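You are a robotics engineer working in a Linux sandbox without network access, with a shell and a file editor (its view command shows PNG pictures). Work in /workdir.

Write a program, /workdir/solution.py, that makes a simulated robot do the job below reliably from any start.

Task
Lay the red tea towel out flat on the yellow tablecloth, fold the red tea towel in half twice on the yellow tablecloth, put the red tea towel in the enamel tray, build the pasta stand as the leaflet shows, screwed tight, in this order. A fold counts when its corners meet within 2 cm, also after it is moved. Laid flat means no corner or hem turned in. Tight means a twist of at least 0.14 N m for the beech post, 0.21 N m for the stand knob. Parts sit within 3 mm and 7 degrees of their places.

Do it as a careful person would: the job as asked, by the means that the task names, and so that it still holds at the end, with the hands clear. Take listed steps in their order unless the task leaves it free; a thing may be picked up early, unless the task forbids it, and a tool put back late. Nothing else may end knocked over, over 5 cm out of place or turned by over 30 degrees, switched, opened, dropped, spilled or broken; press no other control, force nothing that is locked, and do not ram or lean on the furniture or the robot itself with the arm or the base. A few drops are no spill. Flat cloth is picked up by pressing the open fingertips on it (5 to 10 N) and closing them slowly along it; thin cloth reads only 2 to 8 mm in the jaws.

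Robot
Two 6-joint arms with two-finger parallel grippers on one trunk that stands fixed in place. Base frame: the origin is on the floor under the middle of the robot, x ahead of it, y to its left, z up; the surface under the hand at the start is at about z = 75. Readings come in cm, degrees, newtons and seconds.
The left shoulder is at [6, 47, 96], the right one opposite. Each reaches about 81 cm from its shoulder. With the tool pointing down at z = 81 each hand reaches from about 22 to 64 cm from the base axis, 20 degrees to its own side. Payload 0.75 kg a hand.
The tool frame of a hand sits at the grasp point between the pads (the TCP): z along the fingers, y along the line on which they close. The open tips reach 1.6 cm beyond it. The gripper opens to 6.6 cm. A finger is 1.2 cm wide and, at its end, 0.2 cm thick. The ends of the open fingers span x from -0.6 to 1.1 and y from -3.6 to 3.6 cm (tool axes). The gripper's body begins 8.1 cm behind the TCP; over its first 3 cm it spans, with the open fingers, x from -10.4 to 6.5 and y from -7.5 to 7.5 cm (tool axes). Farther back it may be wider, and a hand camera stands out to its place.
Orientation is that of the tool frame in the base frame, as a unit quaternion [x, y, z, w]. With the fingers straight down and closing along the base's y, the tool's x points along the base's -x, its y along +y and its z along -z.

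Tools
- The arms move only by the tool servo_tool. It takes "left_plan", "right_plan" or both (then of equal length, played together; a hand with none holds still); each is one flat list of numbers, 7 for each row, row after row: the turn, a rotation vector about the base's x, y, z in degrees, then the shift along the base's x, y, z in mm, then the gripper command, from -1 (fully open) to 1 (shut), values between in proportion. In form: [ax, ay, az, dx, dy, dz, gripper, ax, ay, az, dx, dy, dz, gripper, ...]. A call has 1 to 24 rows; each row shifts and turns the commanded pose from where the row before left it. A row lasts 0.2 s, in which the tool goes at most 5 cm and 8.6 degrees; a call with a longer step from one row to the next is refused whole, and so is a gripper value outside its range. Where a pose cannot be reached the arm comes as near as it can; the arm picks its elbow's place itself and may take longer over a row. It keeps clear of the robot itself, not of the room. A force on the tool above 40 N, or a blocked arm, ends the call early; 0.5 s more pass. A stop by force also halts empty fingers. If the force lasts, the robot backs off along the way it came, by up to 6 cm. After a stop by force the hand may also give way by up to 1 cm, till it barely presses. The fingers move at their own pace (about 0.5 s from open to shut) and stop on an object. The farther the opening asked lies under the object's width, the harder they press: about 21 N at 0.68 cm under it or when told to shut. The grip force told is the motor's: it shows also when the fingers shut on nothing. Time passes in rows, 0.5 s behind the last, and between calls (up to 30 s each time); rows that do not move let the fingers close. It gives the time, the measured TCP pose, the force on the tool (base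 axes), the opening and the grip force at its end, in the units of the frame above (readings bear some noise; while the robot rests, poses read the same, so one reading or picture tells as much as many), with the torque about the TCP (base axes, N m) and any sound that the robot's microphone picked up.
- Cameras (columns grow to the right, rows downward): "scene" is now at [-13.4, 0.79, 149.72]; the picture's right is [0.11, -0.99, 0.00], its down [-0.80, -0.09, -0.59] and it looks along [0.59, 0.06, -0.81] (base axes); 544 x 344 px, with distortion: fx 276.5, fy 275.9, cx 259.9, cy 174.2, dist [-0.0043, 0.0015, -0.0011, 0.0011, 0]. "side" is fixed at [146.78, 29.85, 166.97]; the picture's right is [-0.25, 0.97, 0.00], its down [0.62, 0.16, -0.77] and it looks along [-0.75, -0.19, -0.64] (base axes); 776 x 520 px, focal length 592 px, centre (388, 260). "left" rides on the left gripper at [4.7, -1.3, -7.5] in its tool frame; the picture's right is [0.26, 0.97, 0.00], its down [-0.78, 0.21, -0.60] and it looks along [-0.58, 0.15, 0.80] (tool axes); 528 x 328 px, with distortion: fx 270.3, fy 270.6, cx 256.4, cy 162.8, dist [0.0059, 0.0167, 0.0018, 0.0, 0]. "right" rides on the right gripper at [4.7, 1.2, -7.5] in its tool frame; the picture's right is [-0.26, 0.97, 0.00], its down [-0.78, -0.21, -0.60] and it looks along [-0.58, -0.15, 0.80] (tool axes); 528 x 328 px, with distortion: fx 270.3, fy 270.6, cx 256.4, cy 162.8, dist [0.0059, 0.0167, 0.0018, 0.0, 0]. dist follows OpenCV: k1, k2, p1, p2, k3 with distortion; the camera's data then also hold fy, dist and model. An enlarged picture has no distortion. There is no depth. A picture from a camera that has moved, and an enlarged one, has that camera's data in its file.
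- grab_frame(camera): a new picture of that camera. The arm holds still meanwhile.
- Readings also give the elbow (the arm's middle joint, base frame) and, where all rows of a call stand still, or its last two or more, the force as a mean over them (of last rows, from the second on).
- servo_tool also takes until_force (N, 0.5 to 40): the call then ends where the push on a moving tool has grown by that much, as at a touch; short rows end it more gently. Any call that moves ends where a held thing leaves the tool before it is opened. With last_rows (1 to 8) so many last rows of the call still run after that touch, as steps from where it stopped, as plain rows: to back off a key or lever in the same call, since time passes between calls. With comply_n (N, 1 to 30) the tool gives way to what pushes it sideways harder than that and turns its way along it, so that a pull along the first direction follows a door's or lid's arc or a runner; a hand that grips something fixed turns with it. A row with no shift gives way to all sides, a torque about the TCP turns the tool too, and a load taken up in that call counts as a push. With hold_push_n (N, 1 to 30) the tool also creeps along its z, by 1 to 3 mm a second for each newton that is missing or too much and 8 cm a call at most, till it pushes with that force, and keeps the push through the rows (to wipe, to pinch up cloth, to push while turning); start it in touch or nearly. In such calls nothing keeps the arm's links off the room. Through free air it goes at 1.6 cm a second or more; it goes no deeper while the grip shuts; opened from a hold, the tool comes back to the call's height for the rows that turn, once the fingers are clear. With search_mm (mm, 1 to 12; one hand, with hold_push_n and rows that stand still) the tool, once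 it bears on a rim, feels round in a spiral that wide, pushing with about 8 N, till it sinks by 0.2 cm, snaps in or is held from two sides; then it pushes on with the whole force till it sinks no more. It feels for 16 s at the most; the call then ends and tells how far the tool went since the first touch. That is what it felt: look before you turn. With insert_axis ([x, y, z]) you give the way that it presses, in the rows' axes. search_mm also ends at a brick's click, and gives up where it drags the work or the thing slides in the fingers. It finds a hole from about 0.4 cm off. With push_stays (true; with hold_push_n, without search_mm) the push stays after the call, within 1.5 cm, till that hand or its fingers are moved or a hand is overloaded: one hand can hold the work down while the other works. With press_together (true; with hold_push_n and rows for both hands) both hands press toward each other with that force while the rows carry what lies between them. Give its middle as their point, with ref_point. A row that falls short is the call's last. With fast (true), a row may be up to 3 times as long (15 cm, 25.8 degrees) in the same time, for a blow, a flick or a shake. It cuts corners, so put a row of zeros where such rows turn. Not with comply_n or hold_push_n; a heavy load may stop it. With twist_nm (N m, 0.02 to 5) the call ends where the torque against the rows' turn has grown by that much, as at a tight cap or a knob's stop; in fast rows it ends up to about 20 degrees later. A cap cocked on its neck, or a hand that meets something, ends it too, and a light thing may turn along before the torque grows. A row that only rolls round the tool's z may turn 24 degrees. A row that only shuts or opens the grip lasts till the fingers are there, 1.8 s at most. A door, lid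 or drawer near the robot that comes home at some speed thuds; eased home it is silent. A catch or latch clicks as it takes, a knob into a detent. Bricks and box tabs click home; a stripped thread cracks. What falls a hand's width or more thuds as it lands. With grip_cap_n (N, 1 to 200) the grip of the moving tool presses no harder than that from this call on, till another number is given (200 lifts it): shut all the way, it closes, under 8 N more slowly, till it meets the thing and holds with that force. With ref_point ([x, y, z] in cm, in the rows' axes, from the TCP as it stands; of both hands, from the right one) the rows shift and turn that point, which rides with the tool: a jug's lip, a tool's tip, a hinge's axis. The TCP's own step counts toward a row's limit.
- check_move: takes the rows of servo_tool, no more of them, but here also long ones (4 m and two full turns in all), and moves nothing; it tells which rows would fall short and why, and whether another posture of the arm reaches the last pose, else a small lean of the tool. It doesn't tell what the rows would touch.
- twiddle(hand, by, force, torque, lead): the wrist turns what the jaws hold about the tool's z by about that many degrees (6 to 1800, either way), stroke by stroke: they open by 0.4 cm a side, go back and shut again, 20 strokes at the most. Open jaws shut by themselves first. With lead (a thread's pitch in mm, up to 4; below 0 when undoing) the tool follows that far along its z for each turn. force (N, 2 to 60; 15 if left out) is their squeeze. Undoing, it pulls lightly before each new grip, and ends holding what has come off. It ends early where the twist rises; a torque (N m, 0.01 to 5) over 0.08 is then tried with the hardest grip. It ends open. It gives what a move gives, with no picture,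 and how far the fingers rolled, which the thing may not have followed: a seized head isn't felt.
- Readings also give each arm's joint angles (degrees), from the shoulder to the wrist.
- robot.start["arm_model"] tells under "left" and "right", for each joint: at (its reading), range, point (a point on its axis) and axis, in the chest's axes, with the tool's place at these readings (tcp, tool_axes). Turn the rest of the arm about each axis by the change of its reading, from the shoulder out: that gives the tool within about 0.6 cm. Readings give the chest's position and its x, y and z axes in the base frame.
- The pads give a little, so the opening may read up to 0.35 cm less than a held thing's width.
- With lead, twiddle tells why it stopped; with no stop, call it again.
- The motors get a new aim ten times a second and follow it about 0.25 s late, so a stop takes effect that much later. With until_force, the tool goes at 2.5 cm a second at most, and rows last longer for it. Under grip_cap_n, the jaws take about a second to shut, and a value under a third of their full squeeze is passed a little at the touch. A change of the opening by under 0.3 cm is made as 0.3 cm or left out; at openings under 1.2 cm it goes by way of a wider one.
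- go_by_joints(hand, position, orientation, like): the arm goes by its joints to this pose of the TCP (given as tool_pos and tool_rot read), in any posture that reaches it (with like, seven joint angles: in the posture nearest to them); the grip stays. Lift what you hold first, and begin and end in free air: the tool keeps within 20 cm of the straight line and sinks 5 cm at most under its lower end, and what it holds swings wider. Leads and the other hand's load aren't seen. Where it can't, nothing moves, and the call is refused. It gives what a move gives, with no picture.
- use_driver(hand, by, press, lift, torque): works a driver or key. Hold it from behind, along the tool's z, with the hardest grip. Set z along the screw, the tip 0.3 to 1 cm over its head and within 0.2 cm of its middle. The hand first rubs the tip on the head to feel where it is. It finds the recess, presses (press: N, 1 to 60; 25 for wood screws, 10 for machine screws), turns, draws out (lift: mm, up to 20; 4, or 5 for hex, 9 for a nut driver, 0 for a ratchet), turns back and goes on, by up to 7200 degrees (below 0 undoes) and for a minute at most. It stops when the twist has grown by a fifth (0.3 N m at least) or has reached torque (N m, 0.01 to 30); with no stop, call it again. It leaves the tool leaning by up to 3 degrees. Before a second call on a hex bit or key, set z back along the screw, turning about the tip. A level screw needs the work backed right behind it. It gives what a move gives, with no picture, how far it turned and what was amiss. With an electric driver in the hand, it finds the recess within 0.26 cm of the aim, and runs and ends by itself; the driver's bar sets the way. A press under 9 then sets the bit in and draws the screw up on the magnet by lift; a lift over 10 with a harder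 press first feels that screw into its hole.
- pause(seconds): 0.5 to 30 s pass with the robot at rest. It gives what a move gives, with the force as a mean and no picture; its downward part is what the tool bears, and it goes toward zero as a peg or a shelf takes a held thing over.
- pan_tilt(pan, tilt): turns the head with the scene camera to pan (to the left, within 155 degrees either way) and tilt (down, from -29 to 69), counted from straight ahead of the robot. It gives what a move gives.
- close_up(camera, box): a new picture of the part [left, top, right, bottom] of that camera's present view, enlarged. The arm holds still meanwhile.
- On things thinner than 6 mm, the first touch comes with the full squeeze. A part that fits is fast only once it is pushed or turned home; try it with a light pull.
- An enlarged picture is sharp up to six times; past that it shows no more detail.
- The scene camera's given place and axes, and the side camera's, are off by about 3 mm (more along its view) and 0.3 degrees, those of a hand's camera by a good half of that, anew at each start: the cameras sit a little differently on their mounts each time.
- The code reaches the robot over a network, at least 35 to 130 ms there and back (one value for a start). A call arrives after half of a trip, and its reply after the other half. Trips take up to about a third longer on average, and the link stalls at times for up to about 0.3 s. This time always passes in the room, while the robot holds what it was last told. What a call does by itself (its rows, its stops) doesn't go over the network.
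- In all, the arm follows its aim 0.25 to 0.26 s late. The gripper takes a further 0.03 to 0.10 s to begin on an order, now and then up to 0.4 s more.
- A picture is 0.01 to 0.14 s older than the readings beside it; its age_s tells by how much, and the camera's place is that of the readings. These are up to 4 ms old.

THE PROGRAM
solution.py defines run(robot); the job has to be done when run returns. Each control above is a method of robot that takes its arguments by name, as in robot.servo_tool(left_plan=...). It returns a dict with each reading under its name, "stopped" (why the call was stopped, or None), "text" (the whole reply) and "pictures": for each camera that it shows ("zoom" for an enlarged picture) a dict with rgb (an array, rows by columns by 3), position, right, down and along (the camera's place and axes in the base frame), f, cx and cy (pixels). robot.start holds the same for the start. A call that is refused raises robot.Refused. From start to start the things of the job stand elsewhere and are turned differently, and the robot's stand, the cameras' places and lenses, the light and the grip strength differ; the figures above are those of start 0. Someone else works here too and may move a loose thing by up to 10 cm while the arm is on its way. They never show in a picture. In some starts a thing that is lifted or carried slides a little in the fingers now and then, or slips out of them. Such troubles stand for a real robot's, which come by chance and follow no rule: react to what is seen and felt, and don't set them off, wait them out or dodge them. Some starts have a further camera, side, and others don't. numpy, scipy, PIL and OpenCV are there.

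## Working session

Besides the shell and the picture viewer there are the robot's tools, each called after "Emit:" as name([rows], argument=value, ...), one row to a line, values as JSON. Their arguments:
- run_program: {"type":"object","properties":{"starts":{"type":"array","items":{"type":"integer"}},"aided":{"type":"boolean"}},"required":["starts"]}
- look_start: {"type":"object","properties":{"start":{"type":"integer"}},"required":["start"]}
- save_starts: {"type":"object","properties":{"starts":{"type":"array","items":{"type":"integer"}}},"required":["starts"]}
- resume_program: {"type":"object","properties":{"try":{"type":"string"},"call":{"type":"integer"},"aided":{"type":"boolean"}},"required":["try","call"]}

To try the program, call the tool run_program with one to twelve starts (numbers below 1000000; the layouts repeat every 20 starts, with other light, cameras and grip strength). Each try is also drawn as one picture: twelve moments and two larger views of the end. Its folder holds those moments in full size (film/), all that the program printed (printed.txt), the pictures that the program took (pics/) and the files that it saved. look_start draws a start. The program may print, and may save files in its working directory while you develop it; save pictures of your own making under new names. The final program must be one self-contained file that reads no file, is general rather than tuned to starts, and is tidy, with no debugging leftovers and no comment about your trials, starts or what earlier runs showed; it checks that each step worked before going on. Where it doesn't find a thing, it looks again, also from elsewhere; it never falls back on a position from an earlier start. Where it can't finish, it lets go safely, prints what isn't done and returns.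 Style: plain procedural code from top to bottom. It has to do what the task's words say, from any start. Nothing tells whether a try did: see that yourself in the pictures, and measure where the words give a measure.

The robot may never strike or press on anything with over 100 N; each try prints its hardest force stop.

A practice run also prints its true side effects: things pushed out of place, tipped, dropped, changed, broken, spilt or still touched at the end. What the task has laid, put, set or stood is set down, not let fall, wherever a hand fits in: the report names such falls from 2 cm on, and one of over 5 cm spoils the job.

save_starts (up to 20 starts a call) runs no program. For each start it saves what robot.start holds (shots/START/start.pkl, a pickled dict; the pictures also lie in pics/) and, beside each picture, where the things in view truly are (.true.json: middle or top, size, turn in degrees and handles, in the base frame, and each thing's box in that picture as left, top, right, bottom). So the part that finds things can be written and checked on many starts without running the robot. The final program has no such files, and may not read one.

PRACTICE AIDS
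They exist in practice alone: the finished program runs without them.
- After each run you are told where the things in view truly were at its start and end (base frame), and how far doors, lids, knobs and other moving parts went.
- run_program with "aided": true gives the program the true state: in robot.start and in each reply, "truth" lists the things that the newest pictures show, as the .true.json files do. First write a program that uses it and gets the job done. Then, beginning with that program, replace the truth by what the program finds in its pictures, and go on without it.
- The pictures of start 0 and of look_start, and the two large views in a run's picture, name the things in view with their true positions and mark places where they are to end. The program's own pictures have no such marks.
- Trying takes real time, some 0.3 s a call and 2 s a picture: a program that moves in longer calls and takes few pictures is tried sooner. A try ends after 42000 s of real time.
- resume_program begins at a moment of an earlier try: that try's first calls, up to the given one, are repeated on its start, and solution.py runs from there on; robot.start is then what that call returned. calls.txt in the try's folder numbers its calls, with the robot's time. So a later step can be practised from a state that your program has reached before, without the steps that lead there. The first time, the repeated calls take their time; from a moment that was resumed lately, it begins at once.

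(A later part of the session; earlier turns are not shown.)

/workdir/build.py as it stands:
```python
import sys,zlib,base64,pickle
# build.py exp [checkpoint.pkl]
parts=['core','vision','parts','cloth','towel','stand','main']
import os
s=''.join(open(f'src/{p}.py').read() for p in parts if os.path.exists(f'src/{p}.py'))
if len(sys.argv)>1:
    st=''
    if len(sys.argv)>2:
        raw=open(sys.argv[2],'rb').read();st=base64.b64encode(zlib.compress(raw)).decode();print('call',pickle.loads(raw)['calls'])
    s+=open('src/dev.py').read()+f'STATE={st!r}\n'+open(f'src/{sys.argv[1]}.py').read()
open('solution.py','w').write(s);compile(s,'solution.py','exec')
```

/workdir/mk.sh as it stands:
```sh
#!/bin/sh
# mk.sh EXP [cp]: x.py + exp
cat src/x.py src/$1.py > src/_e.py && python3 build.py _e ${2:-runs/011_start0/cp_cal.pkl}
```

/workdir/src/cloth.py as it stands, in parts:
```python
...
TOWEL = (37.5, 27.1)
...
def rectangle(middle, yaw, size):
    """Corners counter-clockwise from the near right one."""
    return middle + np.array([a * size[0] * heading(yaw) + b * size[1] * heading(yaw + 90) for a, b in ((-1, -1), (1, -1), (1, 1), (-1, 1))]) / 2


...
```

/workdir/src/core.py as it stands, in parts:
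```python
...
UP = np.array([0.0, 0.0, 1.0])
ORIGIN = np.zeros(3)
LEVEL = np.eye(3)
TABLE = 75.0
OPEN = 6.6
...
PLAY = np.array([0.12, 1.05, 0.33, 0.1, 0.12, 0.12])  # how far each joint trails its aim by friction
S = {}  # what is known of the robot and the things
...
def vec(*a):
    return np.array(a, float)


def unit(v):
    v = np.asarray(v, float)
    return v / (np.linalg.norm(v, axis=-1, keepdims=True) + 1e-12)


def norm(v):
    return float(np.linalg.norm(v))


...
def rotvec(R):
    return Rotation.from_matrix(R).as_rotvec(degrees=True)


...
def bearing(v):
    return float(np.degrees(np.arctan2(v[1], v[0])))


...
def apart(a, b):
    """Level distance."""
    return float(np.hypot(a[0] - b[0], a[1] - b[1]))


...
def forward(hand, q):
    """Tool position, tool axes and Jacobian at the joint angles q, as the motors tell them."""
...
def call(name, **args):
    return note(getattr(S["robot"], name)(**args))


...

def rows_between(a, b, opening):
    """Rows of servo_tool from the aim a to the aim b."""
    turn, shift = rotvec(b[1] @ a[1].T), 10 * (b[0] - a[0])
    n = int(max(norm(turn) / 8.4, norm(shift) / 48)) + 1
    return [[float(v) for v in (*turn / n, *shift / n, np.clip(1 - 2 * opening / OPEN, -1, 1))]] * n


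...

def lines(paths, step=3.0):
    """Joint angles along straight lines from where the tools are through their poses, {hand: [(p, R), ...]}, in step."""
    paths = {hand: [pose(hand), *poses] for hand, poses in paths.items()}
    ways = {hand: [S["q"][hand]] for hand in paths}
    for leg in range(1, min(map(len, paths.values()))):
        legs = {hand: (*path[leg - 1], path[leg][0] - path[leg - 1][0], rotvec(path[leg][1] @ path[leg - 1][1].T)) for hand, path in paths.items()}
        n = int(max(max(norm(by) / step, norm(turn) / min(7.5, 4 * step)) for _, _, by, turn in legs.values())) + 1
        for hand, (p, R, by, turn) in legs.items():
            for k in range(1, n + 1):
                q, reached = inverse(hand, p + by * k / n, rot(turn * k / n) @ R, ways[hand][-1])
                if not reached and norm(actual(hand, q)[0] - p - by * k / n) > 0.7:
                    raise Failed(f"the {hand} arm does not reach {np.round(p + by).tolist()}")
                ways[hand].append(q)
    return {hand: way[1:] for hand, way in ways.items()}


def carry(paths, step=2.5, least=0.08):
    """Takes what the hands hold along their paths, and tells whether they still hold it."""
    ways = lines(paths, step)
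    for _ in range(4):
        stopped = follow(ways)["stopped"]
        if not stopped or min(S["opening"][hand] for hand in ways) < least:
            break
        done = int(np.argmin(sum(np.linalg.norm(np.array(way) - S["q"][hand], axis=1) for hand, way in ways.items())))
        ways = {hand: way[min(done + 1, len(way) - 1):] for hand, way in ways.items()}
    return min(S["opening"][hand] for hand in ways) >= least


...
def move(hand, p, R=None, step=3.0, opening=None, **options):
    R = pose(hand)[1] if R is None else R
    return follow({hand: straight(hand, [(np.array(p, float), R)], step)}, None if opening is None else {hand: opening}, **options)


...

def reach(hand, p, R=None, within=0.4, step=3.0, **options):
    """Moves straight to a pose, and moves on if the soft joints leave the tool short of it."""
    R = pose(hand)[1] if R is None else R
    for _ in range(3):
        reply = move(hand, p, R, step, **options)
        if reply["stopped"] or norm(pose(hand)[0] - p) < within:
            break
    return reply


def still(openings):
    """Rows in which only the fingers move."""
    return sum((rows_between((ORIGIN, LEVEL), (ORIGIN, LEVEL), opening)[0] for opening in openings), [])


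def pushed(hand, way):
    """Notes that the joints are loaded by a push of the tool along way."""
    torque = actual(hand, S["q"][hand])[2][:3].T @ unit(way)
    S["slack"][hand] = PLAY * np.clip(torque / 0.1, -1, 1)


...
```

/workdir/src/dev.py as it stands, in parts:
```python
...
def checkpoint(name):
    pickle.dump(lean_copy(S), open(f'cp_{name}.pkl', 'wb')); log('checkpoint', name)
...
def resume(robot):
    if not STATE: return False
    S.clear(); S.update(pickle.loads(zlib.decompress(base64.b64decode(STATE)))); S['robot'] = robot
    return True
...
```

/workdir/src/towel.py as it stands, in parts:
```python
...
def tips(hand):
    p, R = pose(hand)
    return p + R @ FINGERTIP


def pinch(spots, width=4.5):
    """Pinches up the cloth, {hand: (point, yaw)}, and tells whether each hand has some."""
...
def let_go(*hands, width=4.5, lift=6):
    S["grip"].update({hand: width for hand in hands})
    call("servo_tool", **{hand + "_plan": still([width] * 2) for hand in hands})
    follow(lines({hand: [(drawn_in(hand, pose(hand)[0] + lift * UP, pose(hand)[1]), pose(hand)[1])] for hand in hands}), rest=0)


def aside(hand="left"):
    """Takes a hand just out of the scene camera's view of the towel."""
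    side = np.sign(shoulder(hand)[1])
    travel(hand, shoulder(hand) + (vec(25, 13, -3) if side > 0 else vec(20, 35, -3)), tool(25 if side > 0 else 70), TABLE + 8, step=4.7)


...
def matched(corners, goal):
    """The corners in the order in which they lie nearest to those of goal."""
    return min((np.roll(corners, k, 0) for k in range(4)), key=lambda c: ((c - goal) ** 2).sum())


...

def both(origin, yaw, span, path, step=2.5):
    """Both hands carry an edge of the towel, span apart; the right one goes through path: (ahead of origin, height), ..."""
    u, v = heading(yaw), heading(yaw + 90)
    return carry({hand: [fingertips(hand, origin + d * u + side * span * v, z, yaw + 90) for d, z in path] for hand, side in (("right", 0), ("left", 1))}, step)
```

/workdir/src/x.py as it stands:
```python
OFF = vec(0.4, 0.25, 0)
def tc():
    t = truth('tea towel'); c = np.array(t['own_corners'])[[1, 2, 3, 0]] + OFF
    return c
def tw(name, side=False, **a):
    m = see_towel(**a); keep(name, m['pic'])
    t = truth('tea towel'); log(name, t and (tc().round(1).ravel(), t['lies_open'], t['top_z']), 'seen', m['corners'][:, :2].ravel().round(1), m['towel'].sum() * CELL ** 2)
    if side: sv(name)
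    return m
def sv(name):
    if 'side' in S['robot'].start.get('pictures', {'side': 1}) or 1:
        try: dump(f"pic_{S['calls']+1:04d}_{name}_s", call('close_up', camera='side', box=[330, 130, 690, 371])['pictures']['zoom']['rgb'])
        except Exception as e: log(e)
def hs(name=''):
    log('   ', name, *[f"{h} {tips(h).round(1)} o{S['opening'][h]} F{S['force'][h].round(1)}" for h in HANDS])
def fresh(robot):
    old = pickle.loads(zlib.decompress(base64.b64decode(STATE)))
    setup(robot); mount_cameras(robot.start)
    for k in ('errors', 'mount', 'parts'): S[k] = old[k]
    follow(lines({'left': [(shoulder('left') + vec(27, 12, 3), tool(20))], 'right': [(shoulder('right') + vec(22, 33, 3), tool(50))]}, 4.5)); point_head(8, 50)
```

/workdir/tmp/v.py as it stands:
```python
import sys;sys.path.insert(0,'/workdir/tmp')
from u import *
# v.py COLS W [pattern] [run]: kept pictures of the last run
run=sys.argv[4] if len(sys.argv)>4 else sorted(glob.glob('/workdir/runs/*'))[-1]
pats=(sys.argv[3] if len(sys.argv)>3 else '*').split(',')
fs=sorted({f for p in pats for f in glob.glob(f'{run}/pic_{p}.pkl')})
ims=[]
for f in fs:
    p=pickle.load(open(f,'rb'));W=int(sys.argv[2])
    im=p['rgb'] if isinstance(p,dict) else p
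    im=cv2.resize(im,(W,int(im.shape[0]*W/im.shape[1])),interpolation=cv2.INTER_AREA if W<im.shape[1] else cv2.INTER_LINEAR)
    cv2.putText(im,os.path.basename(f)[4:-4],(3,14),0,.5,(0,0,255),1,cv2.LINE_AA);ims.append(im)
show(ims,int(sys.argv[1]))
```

```bash
cd /workdir && cat runs/017_start0/log.txt; python3 tmp/v.py 4 480
```

```text
[4#4 7] start (array([28.8, 21.6, 75.1, 64.2, 22. , 75.1, 61.9, 36.6, 75.1, 30.1, 34.8, 75.1]), 0.51, 78.5) seen [62.  36.2 31.6 37.4 29.2 21.6 65.  20.4] 534.24
[36#22 92] nr (array([26. , 13.2, 75.1, 61.7, 21.8, 75.1, 62.6, 34.8, 75.1, 27. , 33.8, 75.1]), 0.69, 77.9) seen [62.4 34.6 27.6 36.6 26.2 13.4 63.  19.4] 703.32
[36#22 92] checkpoint nr
[57#29 174]     pinched left [29.1 31.  75. ] o0.83 F[ 1.1 -2.4 10.7] right [28.7 14.9 75.5] o0.25 F[-1.4 -6.4  8.7]
[59#30 185]     low left [31.7 30.9 84.9] o0.25 F[ 0.  -0.7 -4.8] right [30.4 14.7 83.6] o0.25 F[-1.3 -2.4 -2.9]
[61#32 192]     spread left [32.  31.4 85.2] o0.25 F[ 3.9 -3.6 -3.3] right [30.4 14.7 83.6] o0.25 F[-0.9 -1.6 -4.5]
[62#33 197]     spread left [32.  31.9 85.3] o0.25 F[ 4.1 -5.2 -1.9] right [30.3 14.8 83.8] o0.25 F[-0.5  1.3 -4. ]
[63#34 201]     spread left [31.9 32.4 85.2] o0.25 F[ 3.1 -7.6 -1.8] right [30.3 14.9 84. ] o0.25 F[-0.9  4.3 -2.5]
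[64#35 207]      left [31.8 31.8 84.8] o0.25 F[-3.7  3.4 -0.6] right [30.3 14.9 84. ] o0.25 F[-0.7  0.4 -2.6]
[68#36 225]     hang left [ 46.6  31.  111.3] o0.25 F[-8.7  2.4 -6.8] right [ 46.4  15.2 112.6] o0.25 F[-3.6 -4.3 -3.8]
[68#37 226] hang (array([ 45.9,  14.6, 112.1,  42.5,  15.6,  78.6,  51.1,  37. ,  78.1,  41.6,  34.6, 113. ]), 0.11, 114.3) seen [50.4 17.  74.2 21.4 70.  50.4 49.4 33.6] 559.0
[70#39 236]     touch left [ 42.2  31.1 104.5] o0.25 F[ 7. -3.  2.] right [ 42.3  14.2 104.4] o0.25 F[2.1 0.8 0. ]
[70#40 238] touch (array([ 41.8,  13.4, 104.2,  44.5,  12.6,  75.1,  49.1,  34.4,  75.1,  39.1,  37.6, 105.5]), 0.17, 106.6) seen [70.  51.  42.8 32.2 41.2 12.6 74.2 20.4] 755.28
[72#42 249]     push left [46.  31.1 96.9] o0.25 F[ 2.  -0.2  2.5] right [45.6 14.  97.8] o0.25 F[1.8 2.7 3.3]
[72#43 250] push (array([45.1, 13.2, 97.5, 44.7, 12.4, 75.1, 49.4, 32.4, 75.7, 46.1, 38.6, 97.7]), 0.22, 99.4) seen [70.4 48.2 39.8 31.  38.  12.8 74.  21.8] 764.4
[74#45 260]     half left [39.7 31.4 90.3] o0.25 F[ 5.8 -2.1  0.1] right [39.6 14.  89.7] o0.22 F[ -7.7 -10.   -0.8]
[74#46 261] half (array([39.4, 13.2, 89.7, 44.7, 12.4, 75.1, 49.4, 32.2, 75.1, 38.1, 38.4, 89.6]), 0.21, 92.0) seen [39.8 12.6 53.4 19.  52.6 39.6 39.8 31. ] 295.72
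[78#48 275]     down left [27.4 31.5 77.8] o0.25 F[ 1.2 -2.1  3.3] right [27.5 14.2 78. ] o0.22 F[-4.7 -8.9  1.1]
[78#49 276] down (array([27.5, 13.4, 78.3, 44.4, 12.4, 75.1, 49.5, 32.2, 75.4, 25.8, 36.2, 75.1]), 0.41, 79.9) seen [49.2 32.6 29.2 32.  28.4 15.8 46.  15.8] 226.52
[88#56 300] flat (array([23.2, 12.2, 75.1, 44.4, 12.2, 75.1, 49.5, 32.2, 75.4, 26.1, 36.6, 75.1]), 0.47, 79.2) seen [27.  37.4 23.2 12.6 46.2 12.6 49.4 32.4] 482.36
[88#57 301] checkpoint flat
```

View /workdir/tmp/m.png

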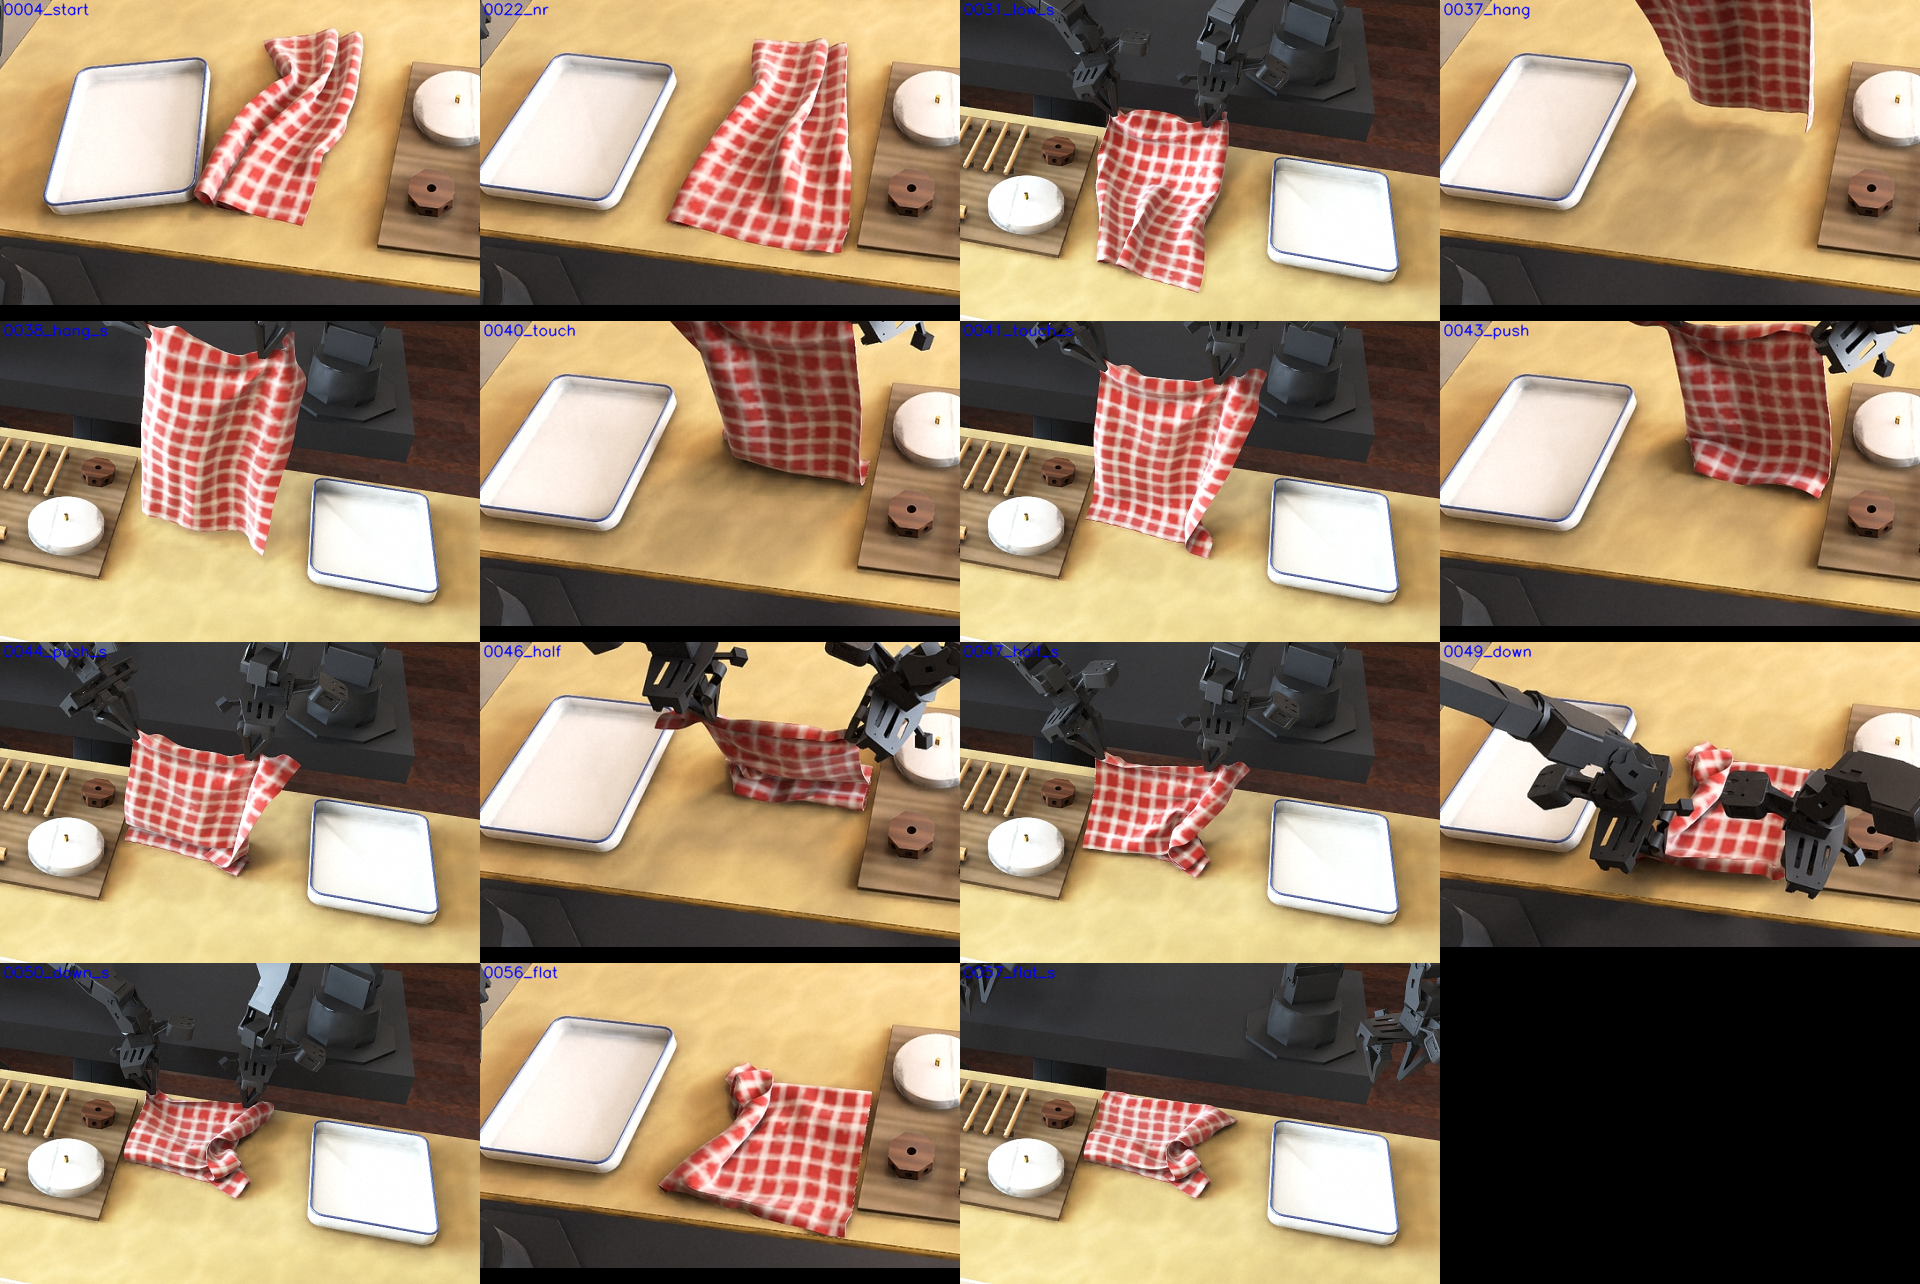

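```bash
cd /workdir
python3 - <<'E'
import re
s=open('src/core.py').read()
a=s.index('def rows_between'); b=s.index('def lines(')
s=s[:a]+'''def row(a, b, opening, share=1.0):
    """A row of servo_tool that goes that share of the way from the aim a to the aim b."""
    turn, shift = rotvec(b[1] @ a[1].T), 10 * (b[0] - a[0])
    return [float(v) for v in (*turn * share, *shift * share, np.clip(1 - 2 * opening / OPEN, -1, 1))]


def still(openings):
    """Rows in which only the fingers move."""
    return sum((row((ORIGIN, LEVEL), (ORIGIN, LEVEL), opening) for opening in openings), [])


def follow(ways, openings=None, rest=1, free=True, **options):
    """Takes the arms along ways, {hand: [joint angles, ...]}, in step, leading each joint by its friction.

    With free false, what an arm falls short of its way is remembered as the push that it keeps up.
    """
    S["grip"].update(openings or {})
    targets, plans, size = {}, {hand: [] for hand in ways}, 3 if options.get("fast") else 1
    for hand, way in ways.items():
        q, slack = S["q"][hand], S["slack"][hand]
        targets[hand] = [q + slack]
        for k, step in enumerate(way):
            slack = np.clip(np.clip(slack, -PLAY, PLAY) + PLAY * (step - q) / 0.03, -PLAY, PLAY)
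            targets[hand] += [q + slack] * (k == 0) + [step + slack]
            q = step
    aims = {hand: [forward(hand, q) for q in qs] for hand, qs in targets.items()}
    if all(abs(qs[1] - qs[0]).max() < 0.5 for qs in targets.values()):
        aims = {hand: poses[:1] + poses[2:] for hand, poses in aims.items()}
    for k in range(1, min(map(len, aims.values()))):
        whole = [row(poses[k - 1], poses[k], 0) for poses in aims.values()]
        n = int(max(max(norm(r[:3]) / 8.4, norm(r[3:6]) / 49) for r in whole) / size) + 1
        for hand, poses in aims.items():
            plans[hand] += row(poses[k - 1], poses[k], S["grip"][hand], 1 / n) * n
    plans = {hand + "_plan": rows + still([S["grip"][hand]] * rest) for hand, rows in plans.items()}
    for first in range(0, min(map(len, plans.values())), 24 * 7):
        reply = call("servo_tool", **{name: rows[first:first + 24 * 7] for name, rows in plans.items()}, **options)
        if reply["stopped"]:
            break
    for hand in ways:
        slack = targets[hand][-1] - S["q"][hand]
        S["slack"][hand] = np.zeros(6) if reply["stopped"] else np.clip(slack, -PLAY, PLAY) if free else slack
    return reply


'''+s[b:]
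a=s.index('def still(openings):',s.index('def reach(')); b=s.index('def pushed(')
s=s[:a]+s[b:]
s=s.replace("norm(turn) / min(7.5, 4 * step))","norm(turn) / min(max(7.5, 1.6 * step), 4 * step))")
s=s.replace('''def carry(paths, step=2.5, least=0.08):''','''def carry(paths, step=2.5, least=0.08, **options):''').replace('stopped = follow(ways)["stopped"]','stopped = follow(ways, **options)["stopped"]')
open('src/core.py','w').write(s)
s=open('src/towel.py').read()
s=s.replace("def both(origin, yaw, span, path, step=2.5):","def both(origin, yaw, span, path, step=2.5, **options):").replace('''(("right", 0), ("left", 1))}, step)''','''(("right", 0), ("left", 1))}, step, **options)''')
open('src/towel.py','w').write(s)
E
cat > src/e8.py <<'E'

def run(robot):
    resume(robot)
    goal = rectangle(vec(43.5, 26.3, TABLE), 0, TOWEL)
    c = matched(tw('nr')['corners'], goal)
    v = unit(c[3] - c[0]); u = np.cross(v, UP); yaw = bearing(u)
    ok = pinch(dict(right=(c[0] + 1.8 * u + 1.0 * v, yaw + 90), left=(c[3] + 1.8 * u - 5.0 * v, yaw + 90))); hs('pinched')
    o, span = tips('right'), apart(tips('left'), tips('right'))
    both(o, yaw, span, ((1, 2),))
    both(o + vec(0, 2, 0), yaw, span + 1, ((6, 9), (9, 12))); hs('low'); tw('low', 1)
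    both(o + vec(0, -0.5, 0), yaw, span + 1, ((4, 7), (0, 2.5))); hs('down'); tw('down', 1)
    let_go('left'); aside(); tw('free', 1)
    t = tc(); v = unit(t[3] - t[0]); u = np.cross(v, UP); yaw = bearing(u)
    pinch(dict(left=(t[3] + 1.8 * u - 1.2 * v, yaw + 90))); hs('pinched')
    o = vec(0, goal[0][1] + 1.6, 0); span = 27.1 - 2.6
    both(o, 0, span, ((31, 5), (36, 16), (34, 28), (30, 36))); hs('hang'); tw('hang', 1); checkpoint('hang')
    down = ((43, 24), (39, 18), (35, 12.5), (31, 7.5), (27.5, 4), (26.5, 2.8))
    for name, path in dict(a=((37, 36), (44, 36), (47, 36), (46.9, 35.5), (46, 30)), b=((37, 36), (44, 36), (47, 36), (46, 31)), c=((38, 36), (46, 36), (47, 35.5), (46.9, 35), (46, 30))).items():
        both(o, 0, span, path + down, 14, fast=True); hs(name); tw(name, 1)
        if name != 'c':
            both(o, 0, span, ((33, 12), (33, 26), (30, 36)), 3.5); call('pause', seconds=1)
    let_go('left', 'right'); aside('right'); aside()
    tw('flat', 1); checkpoint('flat')
E
./mk.sh e8 runs/017_start0/cp_nr.pkl; sed -n 18,24p runs/017_start0/calls.txt | cut -c1-150
```

```text
call 22
18 30.1 s servo_tool
19 31.2 s servo_tool
20 32.6 s servo_tool
21 36.3 s servo_tool
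22 36.4 s close_up
23 39.4 s servo_tool
24 40.4 s servo_tool
```

Emit:
resume_program(try="017_start0", call=22, aided=true)

```text
start 0: the program ran to its end; ended at 111 s after 47 calls; force stops 0; side effects: none; picture: runs/018_start0/film.png
truly, at the start (base frame, cm): red tea towel middle [46.5, 27.4, 76.0], its own corners [[29.7, 34.5, 75.1], [28.4, 21.3, 75.1], [63.8, 21.8, 75.1], [61.5, 36.3, 75.1]], 51% lying open; yellow tablecloth top [58.6, 16.1, 75.0], turned -90.0 degrees; towel tray top [39.6, 48.6, 75.4], turned -75.0 degrees; marble foot middle [50.1, 3.1, 77.6], turned -90.0 degrees; walnut hub middle [34.6, 5.1, 77.0], turned -90.0 degrees; brass washer middle [49.1, -12.9, 76.9], turned -90.0 degrees; drying rod middle [36.1, -2.4, 77.1], turned -90.0 degrees; drying rod middle [36.1, -6.2, 77.1], turned -90.0 degrees; drying rod middle [36.1, -10.0, 77.1], turned -90.0 degrees; drying rod middle [36.1, -13.8, 77.1], turned -90.0 degrees; drying rod middle [36.1, -17.6, 77.1], turned -90.0 degrees; drying rod middle [36.1, -21.4, 77.1], turned -90.0 degrees; drying rod middle [36.1, -25.2, 77.1], turned -90.0 degrees; drying rod middle [36.1, -29.0, 77.1], turned -90.0 degrees; beech post middle [55.6, -17.8, 77.7], turned 0.0 degrees; stand knob middle [49.1, -20.9, 77.4], turned -90.0 degrees
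truly, at the end (base frame, cm): red tea towel middle [41.9, 34.4, 76.4], its own corners [[21.9, 42.8, 75.0], [38.2, 34.1, 75.1], [46.2, 33.9, 75.1], [52.7, 43.4, 75.4]], 40% lying open; yellow tablecloth top [58.6, 16.1, 75.0], turned -90.0 degrees; towel tray top [39.7, 53.4, 75.4], turned -90.0 degrees; marble foot middle [50.1, 3.1, 77.6], turned -90.0 degrees; walnut hub middle [34.6, 5.1, 77.0], turned -90.0 degrees; brass washer middle [49.1, -12.9, 76.9], turned -90.0 degrees; drying rod middle [36.1, -2.4, 77.1], turned -90.0 degrees; drying rod middle [36.1, -6.2, 77.1], turned -90.0 degrees; drying rod middle [36.1, -10.0, 77.1], turned -90.0 degrees; drying rod middle [36.1, -13.8, 77.1], turned -90.0 degrees; drying rod middle [36.1, -17.6, 77.1], turned -90.0 degrees; drying rod middle [36.1, -21.4, 77.1], turned -90.0 degrees; drying rod middle [36.1, -25.2, 77.1], turned -90.0 degrees; drying rod middle [36.1, -29.0, 77.1], turned -90.0 degrees; beech post middle [55.6, -17.8, 77.7], turned 0.0 degrees; stand knob middle [49.1, -20.9, 77.4], turned -90.0 degrees
```

```bash
cd /workdir && cat runs/018_start0/log.txt; python3 tmp/v.py 4 480
```

```text
[36#23 61] nr (array([26. , 13.2, 75.1, 61.7, 21.8, 75.1, 62.6, 34.8, 75.1, 27. , 33.8, 75.1]), 0.69, 77.9) seen [62.4 34.6 27.6 36.6 26.2 13.4 63.  19.4] 703.28
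[50#30 81]   stopped: servo_tool stopped in row 7 (left hand): the held thing left the tool; the commanded pose is now the measured one
[50#30 81]     pinched left [29.1 31.6 75. ] o3.2 F[-0.1 -0.2 10.6] right [28.2 14.7 75.5] o3.24 F[-3.5 -9.4  5.6]
[54#32 93]     low left [38.8 33.7 87.1] o0.22 F[-5.6  1.6  0.6] right [37.3 16.4 86.6] o0.18 F[-0.7  0.6 -2.5]
[54#33 94] low (array([36. , 17.4, 85. , 60.8, 21.4, 75.1, 62.5, 34.2, 75.1, 34.3, 38.6, 88.1]), 0.46, 88.7) seen [58.6 17.8 62.6 33.8 44.  47.4 38.6 16.6] 358.88
[56#35 103]     down left [29.5 32.  77.8] o0.22 F[ 1.6 -2.5  2.8] right [28.3 14.5 79.7] o0.18 F[1.3 4.6 1.8]
[56#36 104] down (array([26.9, 15.2, 78.1, 60.7, 21.4, 75.1, 62.5, 34.2, 75.1, 25.8, 35. , 76.1]), 0.67, 80.3) seen [62.4 34.2 35.6 35.8 28.8 16.  61.4 18.8] 477.08
[63#41 124] free (array([26.5, 14.4, 77.8, 60.7, 21.4, 75.1, 62.5, 34.2, 75.1, 25.7, 35.8, 75.1]), 0.7, 79.5) seen [62.2 34.2 26.4 37.4 28.8 16.  61.4 18.8] 570.32
[74#46 158]     pinched left [27.8 34.5 75. ] o0.25 F[ 3.6 -0.2  9.9] right [28.2 14.2 79.2] o0.18 F[-2.6 -6.   1. ]
[79#47 175]     hang left [ 30.2  38.1 111.2] o0.22 F[ 0.4 -5.5 -3.4] right [ 30.   15.8 110.2] o0.18 F[ 0.   4.6 -4.3]
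[79#48 176] hang (array([ 29.5,  18. , 109.1,  27.5,  19.4,  75.6,  34.9,  39.2,  77.6,  28.4,  42.2, 112.7]), 0.1, 112.8) seen [29.2 37.6 29.4 19.6 65.6 26.  67.4 69.8] 1238.52
[79#49 177] checkpoint hang
[83#50 192]     a left [26.8 38.2 78.5] o0.25 F[  0.2 -24.7   5.8] right [25.3 14.9 81.4] o0.18 F[ 4.  31.3 -1.9]
[83#51 193] a (array([24.4, 16.8, 80.3, 52.6, 11.4, 75.1, 54.5, 38.6, 75.1, 26.2, 42.4, 81.1]), 0.75, 81.7) seen [29.8 39.6 26.8 16.8 51.8 11.6 54.4 38.2] 529.16
[91#55 227]   stopped: servo_tool stopped in row 12 (right hand): the held thing left the tool; the commanded pose is now the measured one
[91#55 227]     b left [26.  40.5 78.3] o0.22 F[ 0.7 -0.5  1. ] right [27.7 12.5 80.1] o0.0 F[ 0.9  0.  -0.1]
[91#56 228] b (array([27.6, 31.2, 75.1, 51.6, 16.2, 75.1, 53.7, 34. , 78.4, 23.8, 43.8, 77.8]), 0.61, 79.8) seen [56.4 38.  28.8 42.  33.  21.6 52.2 16.4] 517.08
[100#60 257]     c left [26.  39.1 78.2] o0.22 F[1.7 0.8 2.6] right [26.  13.7 80. ] o0.0 F[3.5 7.2 1.4]
[100#61 258] c (array([38.6, 34.4, 75.1, 46.5, 34.2, 75.1, 53.1, 43.6, 75.4, 23.1, 41.8, 79.2]), 0.38, 79.9) seen [53.2 43.6 27.  37.4 49.  26.6 62.  33.4] 324.24
[110#68 274] flat (array([38.6, 34.4, 75.1, 46.6, 34.2, 75.1, 53.1, 43.6, 75.4, 22.3, 43. , 75. ]), 0.4, 79.6) seen [61.6 33.2 53.  43.6 22.4 42.6 49.  26.6] 381.36
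[110#69 275] checkpoint flat
```

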